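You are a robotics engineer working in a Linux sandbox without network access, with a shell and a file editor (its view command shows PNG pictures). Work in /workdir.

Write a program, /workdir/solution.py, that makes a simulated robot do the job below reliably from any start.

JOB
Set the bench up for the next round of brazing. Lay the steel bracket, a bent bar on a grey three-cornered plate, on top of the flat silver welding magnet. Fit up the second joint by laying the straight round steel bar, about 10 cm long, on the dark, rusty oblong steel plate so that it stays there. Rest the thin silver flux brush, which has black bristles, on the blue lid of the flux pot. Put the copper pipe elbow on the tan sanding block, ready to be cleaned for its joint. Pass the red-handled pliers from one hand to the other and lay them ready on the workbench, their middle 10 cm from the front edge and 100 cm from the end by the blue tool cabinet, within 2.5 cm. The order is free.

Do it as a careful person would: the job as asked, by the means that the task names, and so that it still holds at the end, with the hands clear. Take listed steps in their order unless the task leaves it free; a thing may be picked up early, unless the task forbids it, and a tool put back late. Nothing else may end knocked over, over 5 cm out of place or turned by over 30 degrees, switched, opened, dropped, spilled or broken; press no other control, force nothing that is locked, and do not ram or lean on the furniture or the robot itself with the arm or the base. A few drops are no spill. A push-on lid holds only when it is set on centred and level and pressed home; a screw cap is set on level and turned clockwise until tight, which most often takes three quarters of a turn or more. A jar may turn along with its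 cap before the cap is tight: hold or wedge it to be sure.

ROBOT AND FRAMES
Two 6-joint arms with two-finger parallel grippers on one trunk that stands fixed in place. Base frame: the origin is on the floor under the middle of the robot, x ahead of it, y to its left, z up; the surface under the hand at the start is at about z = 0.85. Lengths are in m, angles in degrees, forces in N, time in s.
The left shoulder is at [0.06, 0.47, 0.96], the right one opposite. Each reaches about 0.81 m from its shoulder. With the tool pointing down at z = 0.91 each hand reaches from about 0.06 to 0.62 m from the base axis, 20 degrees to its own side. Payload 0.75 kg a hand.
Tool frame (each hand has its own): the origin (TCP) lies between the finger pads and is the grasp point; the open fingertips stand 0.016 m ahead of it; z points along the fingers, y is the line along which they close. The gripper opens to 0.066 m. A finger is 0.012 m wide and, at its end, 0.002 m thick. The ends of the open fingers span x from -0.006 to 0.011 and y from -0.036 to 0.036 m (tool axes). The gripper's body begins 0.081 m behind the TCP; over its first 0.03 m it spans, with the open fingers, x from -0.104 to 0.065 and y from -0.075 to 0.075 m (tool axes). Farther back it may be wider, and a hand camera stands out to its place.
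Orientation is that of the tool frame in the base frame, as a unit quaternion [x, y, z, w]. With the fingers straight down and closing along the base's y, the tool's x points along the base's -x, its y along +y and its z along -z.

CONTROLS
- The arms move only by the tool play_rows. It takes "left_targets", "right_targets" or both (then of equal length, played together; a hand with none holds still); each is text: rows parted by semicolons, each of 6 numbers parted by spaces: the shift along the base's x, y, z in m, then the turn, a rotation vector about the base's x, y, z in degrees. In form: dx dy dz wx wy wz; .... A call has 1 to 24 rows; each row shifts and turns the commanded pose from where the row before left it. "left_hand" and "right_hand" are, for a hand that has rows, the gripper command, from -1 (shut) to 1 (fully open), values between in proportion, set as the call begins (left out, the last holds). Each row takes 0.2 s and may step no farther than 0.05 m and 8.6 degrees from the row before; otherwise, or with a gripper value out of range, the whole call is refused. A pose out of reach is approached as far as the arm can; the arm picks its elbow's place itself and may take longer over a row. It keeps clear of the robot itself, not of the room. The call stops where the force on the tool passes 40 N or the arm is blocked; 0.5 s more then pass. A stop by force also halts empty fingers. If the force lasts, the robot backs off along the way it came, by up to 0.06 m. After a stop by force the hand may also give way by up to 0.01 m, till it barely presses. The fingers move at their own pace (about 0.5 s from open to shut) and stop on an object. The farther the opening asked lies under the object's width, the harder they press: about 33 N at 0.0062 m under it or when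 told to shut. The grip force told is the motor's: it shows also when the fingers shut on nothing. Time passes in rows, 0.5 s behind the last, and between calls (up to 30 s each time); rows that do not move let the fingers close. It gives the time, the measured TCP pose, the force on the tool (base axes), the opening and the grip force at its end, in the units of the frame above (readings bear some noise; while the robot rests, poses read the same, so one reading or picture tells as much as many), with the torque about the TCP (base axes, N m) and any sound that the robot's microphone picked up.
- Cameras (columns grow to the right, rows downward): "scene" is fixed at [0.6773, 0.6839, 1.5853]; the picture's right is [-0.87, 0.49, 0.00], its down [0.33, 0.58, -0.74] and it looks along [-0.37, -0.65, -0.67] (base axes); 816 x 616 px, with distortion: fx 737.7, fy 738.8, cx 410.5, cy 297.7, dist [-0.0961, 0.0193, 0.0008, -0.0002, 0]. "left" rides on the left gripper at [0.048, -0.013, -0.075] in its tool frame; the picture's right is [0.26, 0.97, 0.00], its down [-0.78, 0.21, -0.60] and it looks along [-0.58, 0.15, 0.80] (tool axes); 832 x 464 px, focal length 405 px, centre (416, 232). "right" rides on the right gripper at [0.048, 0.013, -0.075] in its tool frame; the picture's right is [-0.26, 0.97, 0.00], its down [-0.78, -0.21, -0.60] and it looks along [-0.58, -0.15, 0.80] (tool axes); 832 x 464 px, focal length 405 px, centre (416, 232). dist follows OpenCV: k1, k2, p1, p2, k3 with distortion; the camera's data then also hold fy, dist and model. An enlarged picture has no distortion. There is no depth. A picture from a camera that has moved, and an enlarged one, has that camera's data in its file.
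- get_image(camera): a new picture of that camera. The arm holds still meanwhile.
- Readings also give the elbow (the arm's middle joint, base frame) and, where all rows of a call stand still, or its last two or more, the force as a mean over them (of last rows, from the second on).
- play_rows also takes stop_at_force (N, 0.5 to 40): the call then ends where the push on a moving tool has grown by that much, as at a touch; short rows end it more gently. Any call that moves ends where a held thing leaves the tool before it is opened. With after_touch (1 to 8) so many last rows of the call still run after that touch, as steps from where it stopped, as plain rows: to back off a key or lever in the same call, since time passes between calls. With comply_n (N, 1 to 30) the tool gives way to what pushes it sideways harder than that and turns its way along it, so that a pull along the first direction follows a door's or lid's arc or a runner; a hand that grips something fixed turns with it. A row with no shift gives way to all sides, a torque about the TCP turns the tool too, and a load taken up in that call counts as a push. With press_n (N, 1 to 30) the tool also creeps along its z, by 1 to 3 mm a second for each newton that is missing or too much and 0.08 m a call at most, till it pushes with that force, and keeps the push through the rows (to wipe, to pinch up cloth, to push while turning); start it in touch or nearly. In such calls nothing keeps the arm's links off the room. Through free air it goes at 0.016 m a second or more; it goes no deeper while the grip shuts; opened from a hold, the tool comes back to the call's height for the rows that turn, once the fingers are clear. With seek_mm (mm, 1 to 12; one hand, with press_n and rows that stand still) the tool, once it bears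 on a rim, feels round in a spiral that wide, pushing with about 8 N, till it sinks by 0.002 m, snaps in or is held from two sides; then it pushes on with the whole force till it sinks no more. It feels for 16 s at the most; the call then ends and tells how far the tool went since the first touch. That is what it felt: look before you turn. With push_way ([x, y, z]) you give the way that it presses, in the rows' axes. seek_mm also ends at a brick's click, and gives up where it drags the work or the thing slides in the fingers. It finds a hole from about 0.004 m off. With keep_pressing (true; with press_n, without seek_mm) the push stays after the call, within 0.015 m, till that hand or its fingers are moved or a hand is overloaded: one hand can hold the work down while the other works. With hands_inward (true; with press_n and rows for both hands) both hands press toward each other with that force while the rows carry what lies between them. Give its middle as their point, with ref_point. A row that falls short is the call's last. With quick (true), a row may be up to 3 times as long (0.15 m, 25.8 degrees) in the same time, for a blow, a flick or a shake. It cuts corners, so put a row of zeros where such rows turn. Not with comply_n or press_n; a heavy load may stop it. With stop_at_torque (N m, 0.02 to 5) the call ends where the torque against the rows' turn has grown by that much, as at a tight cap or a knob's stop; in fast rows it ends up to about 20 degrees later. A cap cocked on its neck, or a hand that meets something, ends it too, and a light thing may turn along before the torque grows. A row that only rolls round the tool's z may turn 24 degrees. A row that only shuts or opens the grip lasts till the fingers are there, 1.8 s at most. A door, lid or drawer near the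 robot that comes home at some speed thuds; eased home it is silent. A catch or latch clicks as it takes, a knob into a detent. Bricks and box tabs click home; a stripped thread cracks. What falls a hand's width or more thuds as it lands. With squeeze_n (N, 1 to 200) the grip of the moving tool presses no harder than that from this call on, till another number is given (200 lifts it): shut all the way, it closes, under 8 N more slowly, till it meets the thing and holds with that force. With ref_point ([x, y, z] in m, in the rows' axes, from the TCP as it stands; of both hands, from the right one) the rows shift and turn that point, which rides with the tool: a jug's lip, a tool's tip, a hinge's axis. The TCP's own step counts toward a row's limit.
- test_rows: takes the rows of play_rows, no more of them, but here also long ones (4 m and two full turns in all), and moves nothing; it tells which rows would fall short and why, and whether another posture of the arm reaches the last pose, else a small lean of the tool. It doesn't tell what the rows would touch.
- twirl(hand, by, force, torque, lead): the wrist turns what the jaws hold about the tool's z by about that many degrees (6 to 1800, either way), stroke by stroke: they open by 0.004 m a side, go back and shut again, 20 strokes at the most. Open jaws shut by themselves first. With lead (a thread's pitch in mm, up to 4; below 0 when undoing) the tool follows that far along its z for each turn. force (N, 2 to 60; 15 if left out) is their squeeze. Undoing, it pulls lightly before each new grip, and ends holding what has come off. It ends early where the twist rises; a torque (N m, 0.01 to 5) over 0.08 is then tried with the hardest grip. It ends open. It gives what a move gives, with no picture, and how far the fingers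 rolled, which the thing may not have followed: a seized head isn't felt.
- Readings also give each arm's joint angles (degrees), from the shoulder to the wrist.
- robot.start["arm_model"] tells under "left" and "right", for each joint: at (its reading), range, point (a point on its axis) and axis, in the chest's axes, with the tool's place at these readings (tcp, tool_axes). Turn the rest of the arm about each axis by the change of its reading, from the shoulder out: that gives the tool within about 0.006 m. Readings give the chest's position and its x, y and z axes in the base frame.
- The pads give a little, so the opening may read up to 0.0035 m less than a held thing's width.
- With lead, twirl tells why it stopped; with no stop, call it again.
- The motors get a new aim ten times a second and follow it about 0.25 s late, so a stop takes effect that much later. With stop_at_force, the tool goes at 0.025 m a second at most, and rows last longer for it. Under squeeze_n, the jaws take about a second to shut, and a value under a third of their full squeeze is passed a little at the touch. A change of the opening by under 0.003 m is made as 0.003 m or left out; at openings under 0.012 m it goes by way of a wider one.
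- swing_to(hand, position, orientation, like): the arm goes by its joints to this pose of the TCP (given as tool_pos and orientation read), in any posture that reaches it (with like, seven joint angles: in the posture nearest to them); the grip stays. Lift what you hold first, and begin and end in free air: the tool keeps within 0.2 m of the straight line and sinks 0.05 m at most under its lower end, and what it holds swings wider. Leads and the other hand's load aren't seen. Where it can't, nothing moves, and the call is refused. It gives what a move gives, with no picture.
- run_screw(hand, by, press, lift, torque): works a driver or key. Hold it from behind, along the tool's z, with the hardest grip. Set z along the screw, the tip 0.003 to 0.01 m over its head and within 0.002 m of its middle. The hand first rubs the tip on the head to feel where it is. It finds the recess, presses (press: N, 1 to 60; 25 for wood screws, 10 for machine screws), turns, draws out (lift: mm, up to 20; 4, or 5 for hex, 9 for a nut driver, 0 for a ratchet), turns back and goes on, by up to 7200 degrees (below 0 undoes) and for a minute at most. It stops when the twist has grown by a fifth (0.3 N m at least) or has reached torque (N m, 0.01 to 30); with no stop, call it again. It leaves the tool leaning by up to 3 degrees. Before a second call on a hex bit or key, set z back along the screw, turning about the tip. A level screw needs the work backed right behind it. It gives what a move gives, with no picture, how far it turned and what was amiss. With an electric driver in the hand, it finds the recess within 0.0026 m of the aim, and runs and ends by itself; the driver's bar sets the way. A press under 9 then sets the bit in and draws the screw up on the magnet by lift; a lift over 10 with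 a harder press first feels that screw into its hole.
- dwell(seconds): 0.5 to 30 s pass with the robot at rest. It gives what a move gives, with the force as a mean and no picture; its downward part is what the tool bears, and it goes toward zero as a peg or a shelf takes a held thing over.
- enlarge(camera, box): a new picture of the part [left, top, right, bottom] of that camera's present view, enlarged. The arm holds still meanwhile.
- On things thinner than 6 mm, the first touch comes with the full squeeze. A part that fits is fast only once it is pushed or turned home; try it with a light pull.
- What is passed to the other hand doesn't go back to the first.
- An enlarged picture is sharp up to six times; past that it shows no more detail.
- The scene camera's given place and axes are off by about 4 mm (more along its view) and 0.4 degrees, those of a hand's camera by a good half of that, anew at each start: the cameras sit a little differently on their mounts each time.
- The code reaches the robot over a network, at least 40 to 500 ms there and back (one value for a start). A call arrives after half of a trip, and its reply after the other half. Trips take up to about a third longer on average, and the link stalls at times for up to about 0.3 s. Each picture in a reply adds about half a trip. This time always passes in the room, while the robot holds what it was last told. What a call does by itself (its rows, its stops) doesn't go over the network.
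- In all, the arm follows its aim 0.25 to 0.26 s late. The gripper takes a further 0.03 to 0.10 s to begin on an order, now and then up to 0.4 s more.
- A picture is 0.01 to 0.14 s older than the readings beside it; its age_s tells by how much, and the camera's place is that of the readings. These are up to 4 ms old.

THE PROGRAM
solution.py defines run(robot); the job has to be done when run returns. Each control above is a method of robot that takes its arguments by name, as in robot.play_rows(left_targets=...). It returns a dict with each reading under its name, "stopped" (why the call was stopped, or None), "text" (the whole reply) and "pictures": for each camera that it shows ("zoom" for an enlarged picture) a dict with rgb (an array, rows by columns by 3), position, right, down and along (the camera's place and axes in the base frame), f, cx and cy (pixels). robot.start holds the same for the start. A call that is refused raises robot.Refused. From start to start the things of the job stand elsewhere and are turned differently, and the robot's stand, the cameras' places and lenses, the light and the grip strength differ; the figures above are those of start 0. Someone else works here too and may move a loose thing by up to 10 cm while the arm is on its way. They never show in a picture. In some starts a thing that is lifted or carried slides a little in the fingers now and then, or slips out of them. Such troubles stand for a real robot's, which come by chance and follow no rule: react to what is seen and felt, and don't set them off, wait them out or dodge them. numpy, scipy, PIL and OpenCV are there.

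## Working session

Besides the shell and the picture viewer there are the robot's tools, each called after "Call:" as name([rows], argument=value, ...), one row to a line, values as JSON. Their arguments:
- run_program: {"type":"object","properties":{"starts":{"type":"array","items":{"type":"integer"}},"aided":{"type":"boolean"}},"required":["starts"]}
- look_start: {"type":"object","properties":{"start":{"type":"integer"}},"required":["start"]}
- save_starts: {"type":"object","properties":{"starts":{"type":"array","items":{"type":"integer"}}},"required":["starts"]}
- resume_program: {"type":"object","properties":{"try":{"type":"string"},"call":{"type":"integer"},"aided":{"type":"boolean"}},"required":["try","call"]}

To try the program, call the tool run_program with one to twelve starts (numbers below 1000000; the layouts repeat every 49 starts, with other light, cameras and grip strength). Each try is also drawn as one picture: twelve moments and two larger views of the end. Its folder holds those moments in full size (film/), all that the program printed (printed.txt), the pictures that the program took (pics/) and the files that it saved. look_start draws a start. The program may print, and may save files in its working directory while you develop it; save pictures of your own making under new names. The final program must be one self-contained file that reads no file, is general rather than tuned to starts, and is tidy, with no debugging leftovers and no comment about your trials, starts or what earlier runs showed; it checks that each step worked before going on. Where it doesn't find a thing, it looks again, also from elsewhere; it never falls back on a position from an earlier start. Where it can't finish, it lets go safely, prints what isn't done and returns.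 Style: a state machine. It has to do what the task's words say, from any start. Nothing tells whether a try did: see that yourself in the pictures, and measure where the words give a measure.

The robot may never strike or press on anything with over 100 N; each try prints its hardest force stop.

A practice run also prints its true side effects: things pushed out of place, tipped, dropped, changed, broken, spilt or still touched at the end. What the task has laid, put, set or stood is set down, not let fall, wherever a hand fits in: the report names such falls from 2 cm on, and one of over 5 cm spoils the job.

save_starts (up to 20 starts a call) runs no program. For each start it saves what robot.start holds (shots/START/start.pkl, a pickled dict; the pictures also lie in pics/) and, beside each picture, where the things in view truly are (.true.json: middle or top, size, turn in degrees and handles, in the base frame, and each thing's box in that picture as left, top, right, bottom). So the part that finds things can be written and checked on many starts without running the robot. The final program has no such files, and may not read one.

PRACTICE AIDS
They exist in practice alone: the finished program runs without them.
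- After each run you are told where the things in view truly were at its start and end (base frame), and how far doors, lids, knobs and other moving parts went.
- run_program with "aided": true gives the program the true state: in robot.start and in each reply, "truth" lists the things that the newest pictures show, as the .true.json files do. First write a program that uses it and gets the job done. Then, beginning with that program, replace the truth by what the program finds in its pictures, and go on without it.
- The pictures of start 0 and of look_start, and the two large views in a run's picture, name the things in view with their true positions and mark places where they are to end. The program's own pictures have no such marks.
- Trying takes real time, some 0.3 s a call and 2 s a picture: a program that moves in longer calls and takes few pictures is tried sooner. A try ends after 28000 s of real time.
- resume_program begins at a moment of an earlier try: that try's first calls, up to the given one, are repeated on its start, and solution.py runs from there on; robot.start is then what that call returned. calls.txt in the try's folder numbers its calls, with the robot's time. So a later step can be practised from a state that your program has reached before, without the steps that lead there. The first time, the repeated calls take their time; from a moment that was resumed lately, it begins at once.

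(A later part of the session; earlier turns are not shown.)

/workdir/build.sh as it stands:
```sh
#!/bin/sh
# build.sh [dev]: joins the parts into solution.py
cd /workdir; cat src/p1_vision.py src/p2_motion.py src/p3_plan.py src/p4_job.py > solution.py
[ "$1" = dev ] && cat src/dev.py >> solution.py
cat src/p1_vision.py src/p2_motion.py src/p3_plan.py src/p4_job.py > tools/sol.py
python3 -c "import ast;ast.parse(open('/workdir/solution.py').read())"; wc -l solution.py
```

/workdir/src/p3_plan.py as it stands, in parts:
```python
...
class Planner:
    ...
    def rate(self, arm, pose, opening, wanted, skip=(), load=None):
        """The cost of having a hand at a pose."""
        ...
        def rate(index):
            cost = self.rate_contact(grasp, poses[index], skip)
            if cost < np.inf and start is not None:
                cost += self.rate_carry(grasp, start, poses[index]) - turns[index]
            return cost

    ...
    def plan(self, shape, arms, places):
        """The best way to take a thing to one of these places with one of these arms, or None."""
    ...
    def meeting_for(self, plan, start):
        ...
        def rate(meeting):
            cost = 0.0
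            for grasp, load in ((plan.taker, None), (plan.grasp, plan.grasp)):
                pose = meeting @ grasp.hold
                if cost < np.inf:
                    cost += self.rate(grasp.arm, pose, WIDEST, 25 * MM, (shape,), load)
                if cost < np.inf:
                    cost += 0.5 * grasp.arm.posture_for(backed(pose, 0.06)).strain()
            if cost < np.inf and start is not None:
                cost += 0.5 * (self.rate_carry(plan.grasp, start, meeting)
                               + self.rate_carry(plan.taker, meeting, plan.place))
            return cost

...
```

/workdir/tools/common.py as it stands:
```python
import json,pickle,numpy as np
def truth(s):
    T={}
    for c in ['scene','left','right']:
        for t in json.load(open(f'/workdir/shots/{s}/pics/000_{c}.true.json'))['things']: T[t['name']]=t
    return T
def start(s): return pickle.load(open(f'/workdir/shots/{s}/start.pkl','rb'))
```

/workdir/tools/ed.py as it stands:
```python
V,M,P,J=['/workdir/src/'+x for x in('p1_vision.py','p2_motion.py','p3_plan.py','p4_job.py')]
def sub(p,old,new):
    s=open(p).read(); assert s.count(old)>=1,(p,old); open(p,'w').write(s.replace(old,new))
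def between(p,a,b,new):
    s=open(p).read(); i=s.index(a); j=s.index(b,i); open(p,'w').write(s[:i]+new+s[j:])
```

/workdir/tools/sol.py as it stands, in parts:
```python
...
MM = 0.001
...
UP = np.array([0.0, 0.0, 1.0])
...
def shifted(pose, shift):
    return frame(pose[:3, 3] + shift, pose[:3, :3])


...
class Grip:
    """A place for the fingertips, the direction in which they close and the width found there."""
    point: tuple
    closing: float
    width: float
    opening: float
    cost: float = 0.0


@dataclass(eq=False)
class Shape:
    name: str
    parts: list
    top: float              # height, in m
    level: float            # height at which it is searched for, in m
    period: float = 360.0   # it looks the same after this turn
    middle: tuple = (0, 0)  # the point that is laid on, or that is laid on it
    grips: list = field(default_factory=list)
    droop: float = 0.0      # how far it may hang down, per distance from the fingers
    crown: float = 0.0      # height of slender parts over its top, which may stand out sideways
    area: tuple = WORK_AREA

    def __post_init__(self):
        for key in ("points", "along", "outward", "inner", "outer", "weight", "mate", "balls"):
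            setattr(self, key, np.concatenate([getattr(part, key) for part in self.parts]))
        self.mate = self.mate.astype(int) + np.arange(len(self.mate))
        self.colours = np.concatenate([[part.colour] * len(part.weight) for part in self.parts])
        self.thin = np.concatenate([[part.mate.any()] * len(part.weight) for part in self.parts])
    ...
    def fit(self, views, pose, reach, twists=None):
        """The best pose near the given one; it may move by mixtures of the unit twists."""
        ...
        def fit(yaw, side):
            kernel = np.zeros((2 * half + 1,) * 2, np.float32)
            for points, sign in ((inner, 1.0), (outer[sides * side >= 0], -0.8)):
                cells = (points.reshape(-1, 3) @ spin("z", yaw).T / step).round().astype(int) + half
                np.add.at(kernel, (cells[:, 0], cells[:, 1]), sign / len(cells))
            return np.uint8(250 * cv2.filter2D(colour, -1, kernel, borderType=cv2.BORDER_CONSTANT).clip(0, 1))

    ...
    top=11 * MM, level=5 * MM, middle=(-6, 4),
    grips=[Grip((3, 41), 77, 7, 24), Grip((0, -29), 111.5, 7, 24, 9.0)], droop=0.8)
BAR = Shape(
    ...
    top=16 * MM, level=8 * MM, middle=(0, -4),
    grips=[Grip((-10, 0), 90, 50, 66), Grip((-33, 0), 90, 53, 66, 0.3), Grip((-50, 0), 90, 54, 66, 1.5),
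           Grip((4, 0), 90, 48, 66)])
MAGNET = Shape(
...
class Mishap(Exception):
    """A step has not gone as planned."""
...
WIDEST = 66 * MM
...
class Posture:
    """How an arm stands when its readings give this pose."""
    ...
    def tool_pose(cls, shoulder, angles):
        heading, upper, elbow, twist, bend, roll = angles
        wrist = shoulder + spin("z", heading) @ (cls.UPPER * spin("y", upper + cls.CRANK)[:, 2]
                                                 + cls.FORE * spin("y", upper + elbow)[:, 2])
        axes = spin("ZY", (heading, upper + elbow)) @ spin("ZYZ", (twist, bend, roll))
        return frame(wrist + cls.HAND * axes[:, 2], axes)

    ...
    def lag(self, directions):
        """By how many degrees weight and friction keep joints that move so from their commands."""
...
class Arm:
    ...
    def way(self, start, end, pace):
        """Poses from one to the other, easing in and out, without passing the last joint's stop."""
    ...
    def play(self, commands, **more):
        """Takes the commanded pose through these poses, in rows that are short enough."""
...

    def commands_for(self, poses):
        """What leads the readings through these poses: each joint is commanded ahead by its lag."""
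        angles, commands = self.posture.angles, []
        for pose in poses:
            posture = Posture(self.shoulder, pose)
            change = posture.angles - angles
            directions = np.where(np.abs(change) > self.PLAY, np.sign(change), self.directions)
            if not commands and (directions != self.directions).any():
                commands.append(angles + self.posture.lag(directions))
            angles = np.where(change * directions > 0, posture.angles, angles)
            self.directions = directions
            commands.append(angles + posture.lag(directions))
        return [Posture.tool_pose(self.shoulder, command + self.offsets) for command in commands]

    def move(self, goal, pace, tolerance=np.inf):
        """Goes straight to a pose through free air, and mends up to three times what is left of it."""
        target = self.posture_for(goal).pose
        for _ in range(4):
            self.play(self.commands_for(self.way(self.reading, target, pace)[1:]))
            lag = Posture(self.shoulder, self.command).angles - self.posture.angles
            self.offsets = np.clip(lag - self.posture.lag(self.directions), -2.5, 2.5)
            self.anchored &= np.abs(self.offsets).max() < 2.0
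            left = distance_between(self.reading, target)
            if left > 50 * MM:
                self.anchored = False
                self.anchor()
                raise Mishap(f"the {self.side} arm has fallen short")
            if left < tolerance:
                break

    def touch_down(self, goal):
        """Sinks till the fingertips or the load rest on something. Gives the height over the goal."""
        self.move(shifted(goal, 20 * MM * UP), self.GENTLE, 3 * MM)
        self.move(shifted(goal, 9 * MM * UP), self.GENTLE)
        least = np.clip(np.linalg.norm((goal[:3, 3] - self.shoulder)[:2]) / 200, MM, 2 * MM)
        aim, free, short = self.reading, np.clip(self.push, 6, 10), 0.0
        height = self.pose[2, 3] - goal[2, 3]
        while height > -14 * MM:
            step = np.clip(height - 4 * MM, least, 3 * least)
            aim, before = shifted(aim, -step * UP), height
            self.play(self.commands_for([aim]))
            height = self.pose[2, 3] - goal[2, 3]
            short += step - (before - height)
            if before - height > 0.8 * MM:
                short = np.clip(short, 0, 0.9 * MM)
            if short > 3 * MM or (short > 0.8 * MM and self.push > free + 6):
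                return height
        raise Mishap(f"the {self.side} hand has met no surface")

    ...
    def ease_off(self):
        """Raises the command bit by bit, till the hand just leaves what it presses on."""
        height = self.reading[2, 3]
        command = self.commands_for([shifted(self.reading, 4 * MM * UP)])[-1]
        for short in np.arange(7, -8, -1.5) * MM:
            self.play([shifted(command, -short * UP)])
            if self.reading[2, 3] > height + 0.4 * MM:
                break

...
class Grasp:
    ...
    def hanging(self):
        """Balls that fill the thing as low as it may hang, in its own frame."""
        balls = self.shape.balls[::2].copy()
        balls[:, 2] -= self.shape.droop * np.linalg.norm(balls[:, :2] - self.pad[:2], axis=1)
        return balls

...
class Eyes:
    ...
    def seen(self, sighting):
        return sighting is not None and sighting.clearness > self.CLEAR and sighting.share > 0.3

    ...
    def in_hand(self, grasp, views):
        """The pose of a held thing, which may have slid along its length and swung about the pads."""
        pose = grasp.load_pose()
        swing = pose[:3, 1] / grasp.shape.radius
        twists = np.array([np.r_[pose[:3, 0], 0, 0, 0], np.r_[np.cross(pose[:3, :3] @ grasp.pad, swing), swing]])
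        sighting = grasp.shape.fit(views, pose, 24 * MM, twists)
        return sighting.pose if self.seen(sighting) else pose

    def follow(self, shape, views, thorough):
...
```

```bash
cd /workdir && grep -H "inhand" runs/01[89]_*/log.txt runs/02*/log.txt | sed 's/runs.//; s/.log.txt//' ; grep -v "reg doubt\|learn\|again\|search" runs/021_start55/log.txt | sed -n 90,150p
```

```text
018_start12:413|  inhand pliers c0.61 s1.60 2.0 0.0 -0.6 / -0.0 -8.1 -0.0
018_start26:237|  inhand pliers c0.44 s1.28 -1.0 0.0 6.0 / -0.0 -6.8 -0.0
018_start27:106|  inhand pliers c0.74 s1.26 -0.2 -0.0 -3.2 / -0.0 3.7 -0.0
018_start28:261|  inhand pliers c0.67 s1.29 -8.4 0.0 -0.1 / -0.0 -0.8 -0.0
019_start15:187|  inhand pliers c0.61 s1.33 -3.0 -0.0 0.1 / -0.0 1.0 -0.0
019_start16:252|  inhand pliers c0.68 s1.34 -5.4 -0.0 0.1 / 0.0 1.0 0.0
019_start19:141|  inhand pliers c0.72 s1.28 3.6 0.0 -0.0 / 0.0 0.0 0.0
019_start21:232|  inhand pliers c0.77 s1.07 2.1 0.0 3.2 / 0.0 -3.7 -0.0
019_start24:171|  inhand pliers c0.68 s1.03 2.4 0.0 -1.9 / 0.0 2.2 -0.0
019_start25:259|  inhand pliers c0.77 s1.09 1.0 0.0 0.8 / 0.0 -0.9 -0.0
019_start29:195|  inhand pliers c0.61 s1.26 -5.7 0.0 0.0 / 0.0 0.2 -0.0
019_start30:236|  inhand pliers c0.76 s1.71 -4.9 0.0 -0.1 / 0.0 -0.9 0.0
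019_start31:252|  inhand pliers c0.78 s1.10 -0.4 -0.0 -2.6 / -0.0 3.0 -0.0
019_start32:240|  inhand pliers c0.62 s1.24 -6.7 0.0 -0.1 / -0.0 -1.2 0.0
020_start13:285|  inhand pliers c0.80 s1.02 -2.6 -0.0 -0.1 / -0.0 -1.3 0.0
020_start15:174|  inhand pliers c0.66 s1.71 2.2 0.0 -0.3 / 0.0 -3.9 0.0
020_start33:140|  inhand pliers c0.68 s1.31 -5.9 0.0 0.1 / 0.0 1.1 0.0
020_start34:177|  inhand pliers c0.75 s1.02 -3.4 0.0 -0.5 / -0.0 -6.6 -0.0
020_start35:191|  inhand pliers c0.75 s1.64 -2.1 -0.0 -0.4 / 0.0 0.5 -0.0
020_start36:247|  inhand pliers c0.60 s1.21 4.8 -0.0 -0.6 / 0.0 -8.1 0.0
020_start37:236|  inhand pliers c0.63 s1.29 -3.7 0.0 -0.7 / 0.0 1.2 0.0
020_start38:288|  inhand pliers c0.67 s1.40 -1.8 0.0 -0.4 / 0.0 0.4 0.0
020_start39:104|  inhand pliers c0.74 s1.40 2.0 0.0 -0.6 / -0.0 0.7 0.0
020_start9:209|  inhand pliers c0.71 s1.66 -4.0 0.0 -0.2 / 0.0 -2.5 0.0
021_start33:185|  inhand pliers c0.74 s0.90 -2.7 0.0 0.1 / 0.0 0.9 0.0
021_start37:243|  inhand pliers c0.63 s0.72 -2.4 -0.0 -2.6 / -0.0 2.9 0.0
021_start49:233|  inhand pliers c0.75 s0.79 -0.1 0.0 -2.1 / -0.0 2.4 0.0
021_start52:168|  inhand pliers c0.64 s0.83 1.9 -0.0 -0.2 / 0.0 -2.6 0.0
021_start55:219|  inhand pliers c0.49 s0.79 -28.3 0.0 -13.7 / -0.0 15.7 0.0
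021_start55:274|  inhand pliers c0.67 s0.81 -4.2 -0.0 -3.2 / -0.0 3.7 0.0
021_start59:146|  inhand pliers c0.59 s0.83 -13.1 0.0 -15.1 / -0.0 17.4 -0.0
021_start59:245|  inhand pliers c0.77 s0.86 -2.4 0.0 -0.3 / -0.0 0.3 -0.0
021_start61:322|  inhand pliers c0.43 s0.93 -7.7 0.0 0.3 / -0.0 3.7 0.0
021_start72:172|  inhand pliers c0.71 s0.84 0.2 -0.0 -3.2 / 0.0 3.7 -0.0
021_start75:212|  inhand pliers c0.68 s0.76 -2.0 0.0 0.2 / -0.0 -0.3 0.0
021_start88:103|  inhand pliers c0.74 s0.86 1.5 -0.0 -0.6 / -0.0 0.7 -0.0
189| == inspect t=410 cpu=183
194|  follow welding magnet moved 3.1 (619.5 -24.4 0.0 y-90)
194|  follow bracket moved 10.8 (602.5 -19.5 21.0 y-126)
194| == survey t=418 cpu=186
195| == choose t=418 cpu=186
195| plan pliers 6.4 r g2 t42 l0 o66 > l g3 t-24 l0 o66 (339.1 -63.0 0.0 y80)
195| == approach t=418 cpu=190
199|  follow pliers moved 4.2 (696.7 -159.5 0.0 y-0)
199| == pick t=430 cpu=190
202|  follow pliers moved 0.8 (696.7 -159.2 0.0 y-0)
206|  touch r off 1.5 2.3 6.3 / 0.5 -0.3 0.1 F [-18.2, -12.0, 2.2] calls 4
208|  grip r 0 -> 54.1 33.5
209| == hand_over t=445 cpu=191
219|  inhand pliers c0.49 s0.79 -28.3 0.0 -13.7 / -0.0 15.7 0.0
222|  grip l 0 -> 0.0 25.3
222| !! MISHAP the left hand closed to 0 mm, not on the pliers
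222| == recover t=468 cpu=192
223|  grip r 0 -> 54.1 32.7
234|  touch r off 2.7 0.3 9.2 / 0.6 -0.9 -0.1 F [-6.1, -1.9, 9.7] calls 5
237| == survey t=498 cpu=193
251| == choose t=503 cpu=201
251| plan pliers 6.2 r g2 t42 l0 o66 > l g3 t-24 l0 o66 (339.1 -63.0 0.0 y80)
251| == approach t=503 cpu=205
254|  follow pliers moved 8.2 (696.9 -161.4 0.0 y-4)
254| == pick t=524 cpu=206
257|  follow pliers moved 1.6 (698.4 -161.7 0.0 y-4)
261|  touch r off -0.5 -1.2 3.2 / -0.0 0.3 -0.2 F [-3.5, -2.2, 5.4] calls 4
263|  grip r 0 -> 54.2 33.2
264| == hand_over t=538 cpu=206
274|  inhand pliers c0.67 s0.81 -4.2 -0.0 -3.2 / -0.0 3.7 0.0
277|  grip l 0 -> 48.9 33.0
280| == deliver t=569 cpu=208
283| == set_down t=571 cpu=208
289|  touch l off 2.2 -0.8 3.3 / -0.0 0.3 0.1 F [3.1, -4.7, 7.8] calls 6
292| == inspect t=583 cpu=208
297|  follow pliers moved 8.2 (344.2 -61.1 0.0 y82)
297| == survey t=591 cpu=210
298| == choose t=591 cpu=210
298| == finish t=591 cpu=210
```

```bash
cd /workdir && ls runs/021_start61/fit | grep -i "^322" ; ls runs/018_start26/fit | grep "^237"; ls runs/021_start59/fit | grep "^146"; python3 - <<'E'
import cv2,glob,numpy as np
rows=[]
for r,n in (('021_start61','322'),('018_start26','237'),('021_start59','146'),('021_start55','219')):
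    ims=[cv2.resize(cv2.imread(f),(560,330)) for f in sorted(glob.glob(f'runs/{r}/fit/{n}_*'))]
    while len(ims)<3: ims.append(np.zeros_like(ims[0]))
    rows.append(np.hstack(ims[:3]))
cv2.imwrite('/tmp/a.png',np.vstack(rows))
E
grep -v "reg doubt\|learn\|again\|search" runs/021_start59/log.txt | grep -B12 -A22 "146|  inhand"
```

```text
322_045_pliers.jpg
322_046_pliers.jpg
322_047_pliers.jpg
237_035_pliers.jpg
237_036_pliers.jpg
237_037_pliers.jpg
146_019_pliers.jpg
146_020_pliers.jpg
146_021_pliers.jpg
118|  edge None
118| goal [ 0.307      -0.09057404  0.85      ] scene err [-0.3 -0.8  0.1 -0.2  0.2  0.9]
118| == choose t=243 cpu=109
118| plan bracket 9.3 r g0 t12 l0 o24 > None (327.0 -250.0 0.0 y135)
118| plan pliers 5.8 r g2 t34 l0 o66 > l g3 t-34 l0 o66 (303.1 -89.9 0.0 y80)
118| == approach t=243 cpu=141
122|  follow pliers moved 2.0 (650.6 -238.8 0.0 y-0)
122| == pick t=283 cpu=143
125|  follow pliers moved 2.6 (648.4 -239.3 0.0 y-0)
134|  touch r off 2.7 3.1 -2.1 / -0.1 -1.0 0.7 F [3.6, 4.0, 10.1] calls 9
136|  grip r 0 -> 54.8 20.0
137| == hand_over t=303 cpu=143
146|  inhand pliers c0.59 s0.83 -13.1 0.0 -15.1 / -0.0 17.4 -0.0
146| !! MISHAP the pliers has shifted in the right hand
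146| == recover t=318 cpu=144
147|  grip r 0 -> 54.4 19.3
158|  touch r off 0.7 -0.0 2.6 / -0.3 -0.7 -0.1 F [-2.5, -2.7, 9.0] calls 6
161| == survey t=347 cpu=144
174| == choose t=352 cpu=150
174| plan bracket 6.6 r g0 t42 l0 o24 > None (589.7 -53.0 21.0 y-160)
174| == approach t=352 cpu=152
177|  follow bracket moved 1.8 (370.2 -49.8 0.0 y146)
177| == pick t=368 cpu=152
180|  follow bracket moved 8.3 (367.6 -46.4 0.0 y144)
188|  touch r off -0.5 1.6 -2.6 / 0.1 -0.0 0.5 F [2.4, 10.6, 11.6] calls 8
190|  grip r 0 -> 5.6 19.5
191| == deliver t=389 cpu=153
196|  follow welding magnet moved 5.1 (602.0 -55.4 0.0 y-88)
196| == set_down t=396 cpu=154
199| !! MISHAP the right arm stopped: stopped in row 1 (right hand): the held thing left the tool; the commanded pose is now the measured one
199| == recover t=404 cpu=154
200|  grip r 0 -> 0.0 16.1
202| == survey t=409 cpu=154
215| == choose t=415 cpu=161
215| plan pliers 5.8 r g2 t34 l0 o66 > l g3 t-34 l0 o66 (303.1 -89.9 0.0 y80)
```

View /tmp/a.png

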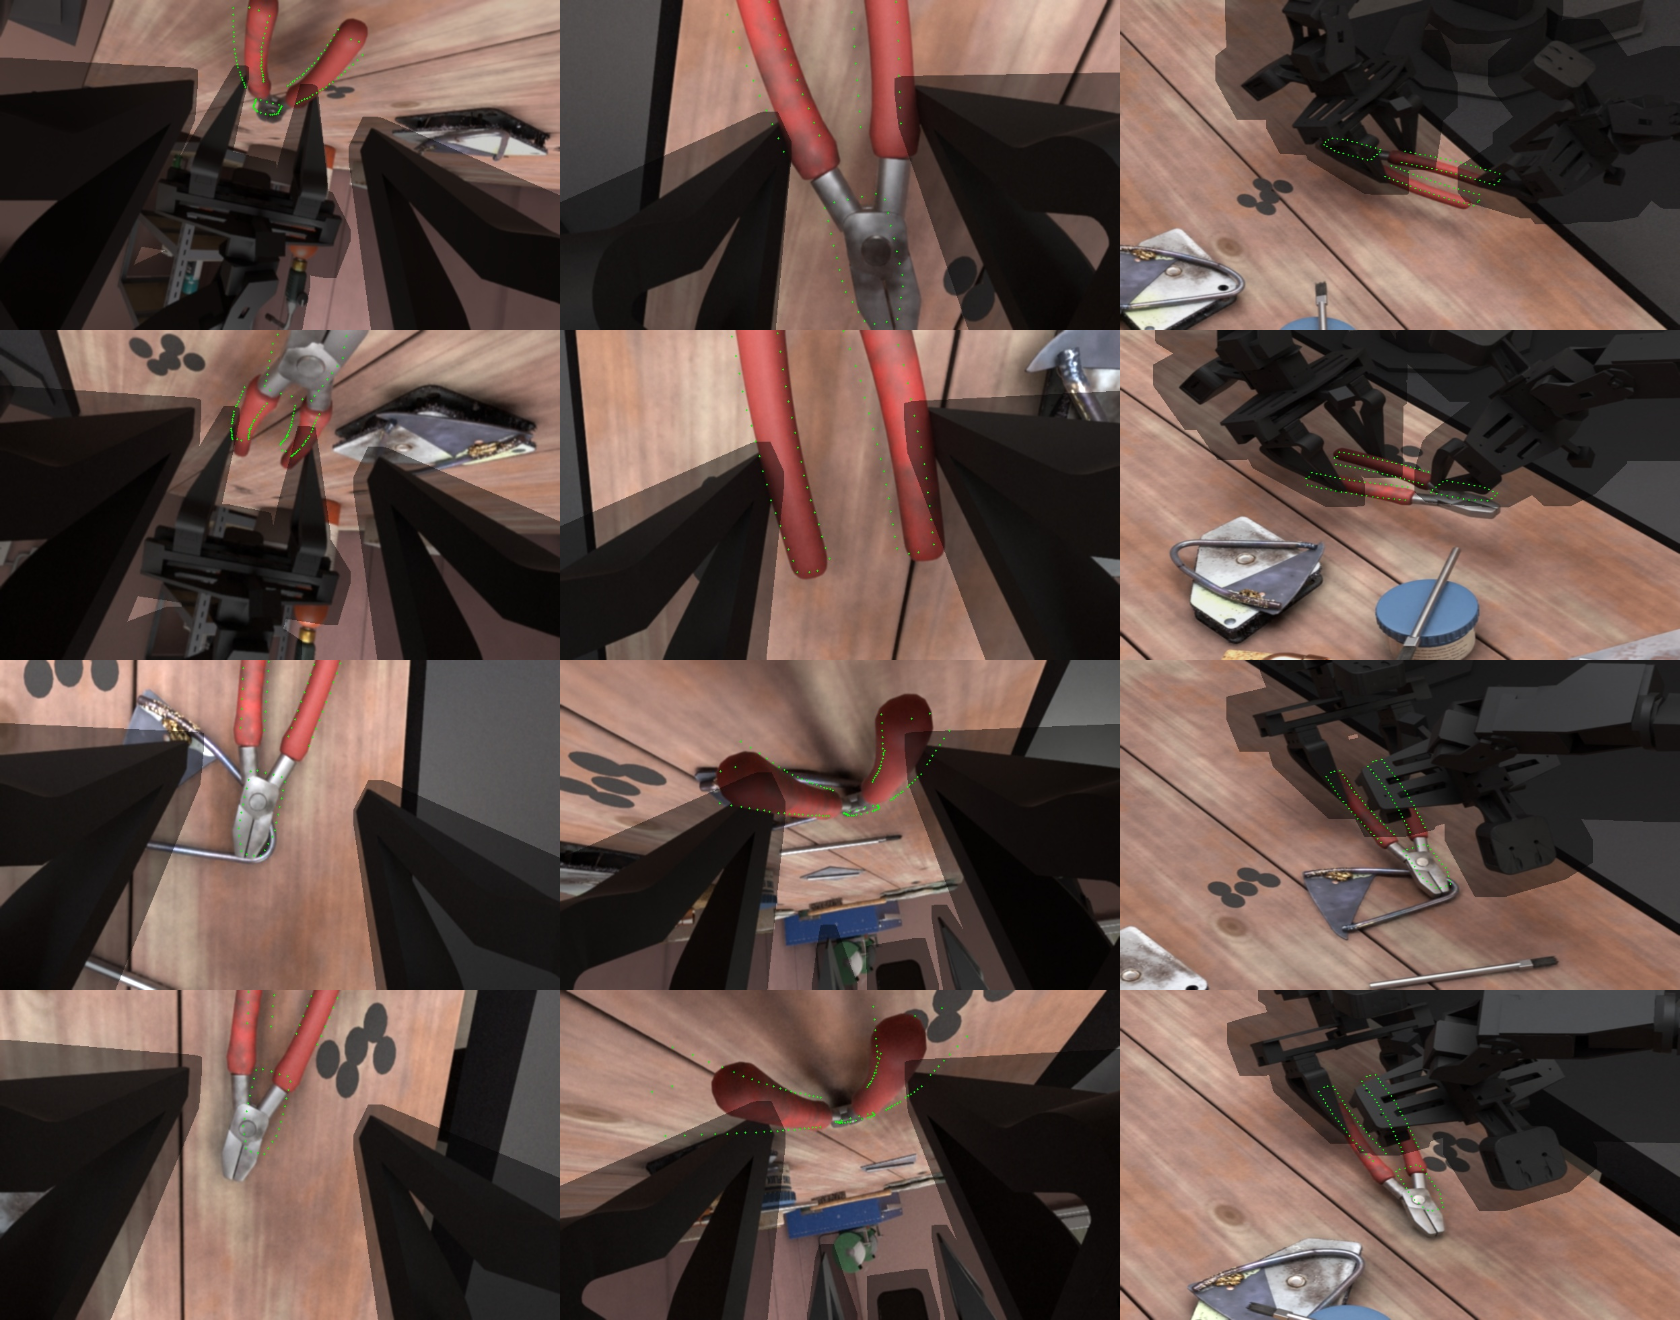

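```bash
cd /workdir/tools && python3 - <<'E'
from ed import *
# droop per grip
sub(V,"""    opening: float
    cost: float = 0.0

""","""    opening: float
    cost: float = 0.0
    droop: float = 0.0      # how far the thing may then hang down, per distance from the fingers

""")
sub(V,"""    droop: float = 0.0      # how far it may hang down, per distance from the fingers
""","")
sub(V,"grips=[Grip((3, 41), 77, 7, 24), Grip((0, -29), 111.5, 7, 24, 9.0)], droop=0.8)","grips=[Grip((3, 41), 77, 7, 24, 0.0, 0.8), Grip((0, -29), 111.5, 7, 24, 9.0, 0.8)])")
sub(V,"""    grips=[Grip((-10, 0), 90, 50, 66), Grip((-33, 0), 90, 53, 66, 0.3), Grip((-50, 0), 90, 54, 66, 1.5),
           Grip((4, 0), 90, 48, 66)])""","""    grips=[Grip((-10, 0), 90, 50, 66, 0.0, 0.15), Grip((-33, 0), 90, 53, 66, 0.3, 0.3),
           Grip((-50, 0), 90, 54, 66, 1.5, 0.6), Grip((4, 0), 90, 48, 66, 0.0, 0.15)])""")
sub(P,"self.shape.droop","self.grip.droop")
sub(J,"""        sighting = grasp.shape.fit(views, pose, 24 * MM, twists)
        return sighting.pose if self.seen(sighting) else pose
""","""        return grasp.shape.fit(views, pose, 24 * MM, twists).pose
""")
between(M,"    def commands_for(self, poses):","    def move(self, goal, pace",'''    def commands_for(self, poses, start):
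        """What leads the readings from `start` through these poses: each joint is commanded ahead by its lag."""
        first, commands = Posture(self.shoulder, start), []
        angles = first.angles
        for pose in poses:
            posture = Posture(self.shoulder, pose)
            change = posture.angles - angles
            directions = np.where(np.abs(change) > self.PLAY, np.sign(change), self.directions)
            if not commands and (directions != self.directions).any():
                commands.append(angles + first.lag(directions))
            angles = np.where(change * directions > 0, posture.angles, angles)
            self.directions = directions
            commands.append(angles + posture.lag(directions))
        return [Posture.tool_pose(self.shoulder, command + self.offsets) for command in commands]

''')
sub(M,"self.play(self.commands_for(self.way(self.reading, target, pace)[1:]))","self.play(self.commands_for(self.way(self.reading, target, pace)[1:], self.reading))")
sub(M,"self.commands_for([shifted(self.reading, 4 * MM * UP)])[-1]","self.commands_for([shifted(self.reading, 4 * MM * UP)], self.reading)[-1]")
between(M,"        least = np.clip(np.linalg.norm((goal[:3, 3] - self.shoulder)","        raise Mishap(f\"the {self.side} hand has met no surface\")",'''        least = np.clip(np.linalg.norm((goal[:3, 3] - self.shoulder)[:2]) / 200, MM, 2 * MM)
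        aim, free, height = self.reading, np.clip(self.push, 6, 10), self.pose[2, 3] - goal[2, 3]
        behind = min(height - 9 * MM, 0)
        while height > -14 * MM:
            step = np.clip(height - 4 * MM, least, 3 * least)
            self.play(self.commands_for([shifted(aim, -step * UP)], aim))
            aim, sunk = shifted(aim, -step * UP), height - (self.pose[2, 3] - goal[2, 3])
            height, behind = height - sunk, behind + step - max(sunk, 0)
            if sunk > 0.8 * MM:
                behind = min(behind, 0.9 * MM)
            if behind > 2.6 * least or (step - sunk > 0.8 * MM and self.push > free + 6):
                return height
''')
E
cd .. && grep -n "droop" src/*.py tools/*.py | grep -v tools/sol.py; ./build.sh dev && sed -n '/def touch_down/,/def set_opening/p' src/p2_motion.py; cat tools/t_plan.py
```

```text
src/p1_vision.py:425:    droop: float = 0.0      # how far the thing may then hang down, per distance from the fingers
src/p3_plan.py:34:        balls[:, 2] -= self.grip.droop * np.linalg.norm(balls[:, :2] - self.pad[:2], axis=1)
1879 solution.py
    def touch_down(self, goal):
        """Sinks till the fingertips or the load rest on something. Gives the height over the goal."""
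        self.move(shifted(goal, 20 * MM * UP), self.GENTLE, 3 * MM)
        self.move(shifted(goal, 9 * MM * UP), self.GENTLE)
        least = np.clip(np.linalg.norm((goal[:3, 3] - self.shoulder)[:2]) / 200, MM, 2 * MM)
        aim, free, height = self.reading, np.clip(self.push, 6, 10), self.pose[2, 3] - goal[2, 3]
        behind = min(height - 9 * MM, 0)
        while height > -14 * MM:
            step = np.clip(height - 4 * MM, least, 3 * least)
            self.play(self.commands_for([shifted(aim, -step * UP)], aim))
            aim, sunk = shifted(aim, -step * UP), height - (self.pose[2, 3] - goal[2, 3])
            height, behind = height - sunk, behind + step - max(sunk, 0)
            if sunk > 0.8 * MM:
                behind = min(behind, 0.9 * MM)
            if behind > 2.6 * least or (step - sunk > 0.8 * MM and self.push > free + 6):
                return height
        raise Mishap(f"the {self.side} hand has met no surface")

    def relax(self):
        """Takes most of the push off what the hand rests on, without lifting it."""
        posture = self.posture
        self.play([Posture.tool_pose(self.shoulder, posture.angles + posture.lag(-0.4 * self.directions) + self.offsets)])

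    def ease_off(self):
        """Raises the command bit by bit, till the hand just leaves what it presses on."""
        height = self.reading[2, 3]
        command = self.commands_for([shifted(self.reading, 4 * MM * UP)], self.reading)[-1]
        for short in np.arange(7, -8, -1.5) * MM:
            self.play([shifted(command, -short * UP)])
            if self.reading[2, 3] > height + 0.4 * MM:
                break

    def set_opening(self, opening):
import sys,time,pickle
from sol import *
from common import truth,start
NAMES={'bracket':'brazed steel bracket','round bar':'round steel bar','flux brush':'flux brush','copper elbow':'copper elbow','pliers':'pliers','welding magnet':'welding magnet','steel plate':'rusty steel plate','flux pot':'flux pot lid','sanding block':'sanding block','fire brick':'fire brick','gas torch':'gas cylinder'}
def desc(g,where):
    p=where@g.hold; return '%s g%d t%d l%d o%d'%(g.arm.side[0],g.shape.grips.index(g.grip),round(np.degrees(np.arctan2(-p[2,0],-p[2,2]))),round(np.degrees(np.arcsin(p[2,1]))),g.opening*1000)+(' x%+.1f'%g.hold[0,2] if g.shape is BRACKET else '')
class R: pass
def job_for(s):
    r=R(); r.start=start(s); T=truth(s); w=T['workbench top']['top']; T['gas cylinder']=dict(centre=[w[0]+.07,w[1]-.4],yaw=0)
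    job=Job(r); P=job.planner; P.front=w[0]-.4; P.goal=np.array([w[0]-.3,w[1]-.1,.85])
    for sh in (*SEARCH_ORDER,TORCH):
        t=T.get(NAMES[sh.name])
        if sh is MAGNET and not t: t=dict(centre=np.add(T['welding magnet top'].get('top') or T['welding magnet top']['centre'],[.004,-.003,0]),yaw=0)
        if t: P.things[sh]=lying(*t['centre'][:2],.85,t['yaw'])
    if PLIERS in P.things: P.things[PLIERS][1,3]+=.008
    job.searches=5
    return job
def world(s):
    j=job_for(s); return j.planner,j.arms
if __name__=='__main__':
  for s in map(int,sys.argv[1:]):
    job=job_for(s); P=job.planner; line=''; t0=time.time()
    while job.choose()==job.approach:
        pl=job.plan; sh=pl.grasp.shape
        for g in (pl.grasp,pl.taker):
            if g and g.arm not in job.holders[sh]: job.holders[sh].append(g.arm)
        line+=f' | {sh.name[-4:]} {pl.cost:.1f} '+desc(pl.grasp,P.things[sh])
        if pl.taker: line+=' > '+desc(pl.taker,pl.place)+' h%.0f d%.0f'%((pl.meeting[2,3]-.85)*1000,P.between_hands(pl.grasp,pl.taker)*1000)
        g=pl.taker or pl.grasp; sp=max(pl.grasp.arm.posture_for(pl.grasp.over(P.things[sh])).span,g.arm.posture_for(g.over(pl.place)).span)
        if sp>.56: line+=' SP%.0f'%(sp*1000)
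        P.things[sh]=pl.place
        if job.miss(sh)>0: line+=' RELAY'
    print(s,line,'%.0fs'%(time.time()-t0),'OPEN:' if any(job.miss(sh)>0 for sh in SUPPORTS) else '',*[sh.name for sh in SUPPORTS if job.miss(sh)>0],flush=True)
```

```bash
cd /workdir/tools && ls /tmp/plan* 2>/dev/null; (timeout 570 python3 t_plan.py $(seq 0 2 39) > /tmp/planA.txt 2>&1 & timeout 570 python3 t_plan.py $(seq 1 2 39) > /tmp/planB.txt 2>&1; wait); cat /tmp/planA.txt /tmp/planB.txt | sort -n | python3 -c "
import sys
for l in sys.stdin:
    p=l.strip().split(' | '); print(p[0],'|',' | '.join(x for x in p[1:] if x.startswith('iers') or 'RELAY' in x or 'OPEN' in x))"
```

```text
/tmp/plan.txt
/tmp/plan_a.txt
/tmp/plan_b.txt
0  | lbow 6.1 l g0 t0 l0 o44 RELAY | iers 6.6 r g2 t-24 l0 o66 > l g3 t42 l0 o66 h45 d19
1  | iers 5.6 r g3 t-24 l0 o66 > l g2 t42 l0 o66 h45 d19
2  | iers 7.7 r g2 t34 l0 o66 > l g3 t-34 l0 o66 h45 d19 SP562 8s
3  | iers 8.4 r g3 t-24 l0 o66 > l g2 t49 l0 o66 h45 d27 SP563
4  | iers 5.6 r g3 t-24 l0 o66 > l g2 t42 l0 o66 h45 d19
5  | iers 5.6 r g3 t-24 l0 o66 > l g2 t42 l0 o66 h45 d19
6  | iers 7.5 r g2 t42 l0 o66 > l g3 t-24 l0 o66 h45 d19 SP568 66s
7  | iers 5.6 r g3 t-24 l0 o66 > l g2 t42 l0 o66 h45 d19
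8  | iers 7.0 r g2 t-24 l0 o66 > l g3 t42 l0 o66 h45 d19
9  | iers 5.8 r g3 t-24 l0 o66 > l g2 t42 l0 o66 h45 d19
10  | iers 6.1 r g2 t34 l0 o66 > l g3 t-34 l0 o66 h45 d19 | cket 9.3 r g0 t12 l0 o24 x-0.2 RELAY
11  | iers 5.6 r g3 t-24 l0 o66 > l g2 t42 l0 o66 h45 d19
12  | lbow 8.1 l g1 t42 l0 o44 SP561 RELAY | iers 10.8 r g1 t12 l0 o66 RELAY | iers 8.4 r g3 t-24 l0 o66 > l g2 t49 l0 o66 h45 d27 SP563 23s
13  | iers 8.4 r g2 t34 l0 o66 > l g3 t-34 l0 o66 h45 d19 SP562
14  | iers 5.6 r g3 t-24 l0 o66 > l g2 t42 l0 o66 h45 d19
15  | iers 5.6 r g3 t-24 l0 o66 > l g2 t42 l0 o66 h45 d19
16  | lbow 4.7 l g0 t0 l0 o44 RELAY | iers 8.4 r g3 t-24 l0 o66 > l g2 t49 l0 o66 h45 d27 SP563 17s
17  | iers 6.4 r g2 t-24 l0 o66 > l g3 t42 l0 o66 h45 d19 | lbow 13.3 l g0 t-12 l10 o44 SP570 RELAY
18  | iers 9.5 r g3 t-24 l0 o66 > l g2 t42 l0 o66 h45 d19 SP572 19s
19  | iers 6.9 r g2 t-24 l0 o66 > l g3 t42 l0 o66 h45 d19 | lbow 11.3 l g1 t-12 l10 o44 RELAY
20  | lbow 4.2 l g1 t12 l0 o44 RELAY | iers 8.3 r g0 t12 l0 o66 RELAY | iers 6.0 r g3 t-24 l0 o66 > l g2 t42 l0 o66 h45 d19 31s
21  | iers 6.1 r g2 t34 l0 o66 > l g3 t-34 l0 o66 h45 d19
22  | iers 6.1 r g2 t34 l0 o66 > l g3 t-34 l0 o66 h45 d19 34s
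23  | iers 6.1 r g2 t34 l0 o66 > l g3 t-34 l0 o66 h45 d19 | cket 12.6 r g0 t-12 l0 o24 x+0.2 SP568 RELAY
24  | iers 6.6 r g2 t34 l0 o66 > l g3 t-34 l0 o66 h45 d19
25  | lbow 5.7 l g1 t0 l0 o44 RELAY | iers 6.6 r g2 t-24 l0 o66 > l g3 t42 l0 o66 h45 d19 47s
26  | iers 9.9 r g2 t-24 l0 o66 > l g3 t49 l0 o66 h45 d27 SP562 23s
27  | iers 6.1 r g2 t34 l0 o66 > l g3 t-34 l0 o66 h45 d19
28  | lbow 5.4 l g1 t0 l0 o44 RELAY | iers 8.6 r g0 t0 l0 o66 RELAY | iers 6.4 r g3 t-24 l0 o66 > l g2 t42 l0 o66 h45 d19 SP562 23s
29  | iers 7.7 r g3 t-24 l0 o66 > l g2 t42 l0 o66 h45 d19 5s
30  | lbow 5.3 l g0 t24 l0 o44 RELAY | iers 8.3 r g3 t24 l0 o66 RELAY | iers 5.8 r g3 t-24 l0 o66 > l g2 t42 l0 o66 h45 d19 25s
31  | cket 9.3 r g0 t12 l0 o24 x-0.2 RELAY | iers 6.2 r g2 t34 l0 o66 > l g3 t-34 l0 o66 h45 d19 102s
32  | iers 8.4 r g3 t-24 l0 o66 > l g2 t49 l0 o66 h45 d27 SP563 | lbow 16.8 l g1 t12 l10 o44 SP585 RELAY
33  | iers 5.6 r g3 t-24 l0 o66 > l g2 t42 l0 o66 h45 d19
34  | iers 5.5 r g3 t-34 l0 o66 > l g2 t-34 l0 o66 h45 d19
35  | iers 6.1 r g2 t34 l0 o66 > l g3 t-34 l0 o66 h45 d19
36  | iers 7.4 r g0 t0 l0 o66 RELAY | iers 5.6 r g3 t-24 l0 o66 > l g2 t42 l0 o66 h45 d19 12s
```

```bash
cd /workdir/tools && python3 - <<'E'
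from ed import *
sub(P,"""            for grasp, load in ((plan.taker, None), (plan.grasp, plan.grasp)):
                pose = meeting @ grasp.hold
                if cost < np.inf:
                    cost += self.rate(grasp.arm, pose, WIDEST, 25 * MM, (shape,), load)""","""            for grasp in plan.taker, plan.grasp:
                pose = meeting @ grasp.hold
                if cost < np.inf:
                    cost += self.rate(grasp.arm, pose, WIDEST, 25 * MM, (shape,), grasp)""")
E
cd .. && ./build.sh dev && cd tools && (timeout 500 python3 t_plan.py 37 38 39 3 12 > /tmp/planA.txt 2>&1 & timeout 500 python3 t_plan.py 26 18 32 6 16 > /tmp/planB.txt 2>&1; wait); cat /tmp/planA.txt /tmp/planB.txt | sort -n | python3 -c "
import sys
for l in sys.stdin:
    p=l.strip().split(' | '); print(p[0],'|',' | '.join(x for x in p[1:] if x.startswith('iers') or 'RELAY' in x or 'OPEN' in x))"
```

```text
1879 solution.py
3  | iers 8.4 r g3 t-24 l0 o66 > l g2 t49 l0 o66 h45 d27 SP563
6  | iers 7.5 r g2 t42 l0 o66 > l g3 t-24 l0 o66 h45 d19 SP568 66s
12  | lbow 8.1 l g1 t42 l0 o44 SP561 RELAY | iers 10.8 r g1 t12 l0 o66 RELAY | iers 8.4 r g3 t-24 l0 o66 > l g2 t49 l0 o66 h45 d27 SP563 22s
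16  | lbow 4.7 l g0 t0 l0 o44 RELAY | iers 8.4 r g3 t-24 l0 o66 > l g2 t49 l0 o66 h45 d27 SP563 19s
18  | iers 9.7 r g3 t-24 l0 o66 > l g2 t42 l0 o66 h45 d19 SP572 33s
26  | iers 9.9 r g2 t-24 l0 o66 > l g3 t49 l0 o66 h45 d27 SP562 20s
32  | iers 8.4 r g3 t-24 l0 o66 > l g2 t49 l0 o66 h45 d27 SP563 | lbow 16.8 l g1 t12 l10 o44 SP585 RELAY
37  | iers 9.2 r g2 t-24 l0 o66 > l g3 t49 l0 o66 h45 d27 SP562 19s
38  | cket 11.7 r g0 t12 l0 o24 x-0.2 SP567 RELAY | iers 6.1 r g2 t34 l0 o66 > l g3 t-34 l0 o66 h45 d19 112s
39  | iers 6.6 r g2 t34 l0 o66 > l g3 t-34 l0 o66 h45 d19 | cket 12.5 l g0 t34 l0 o24 x-0.5 SP563 RELAY
```

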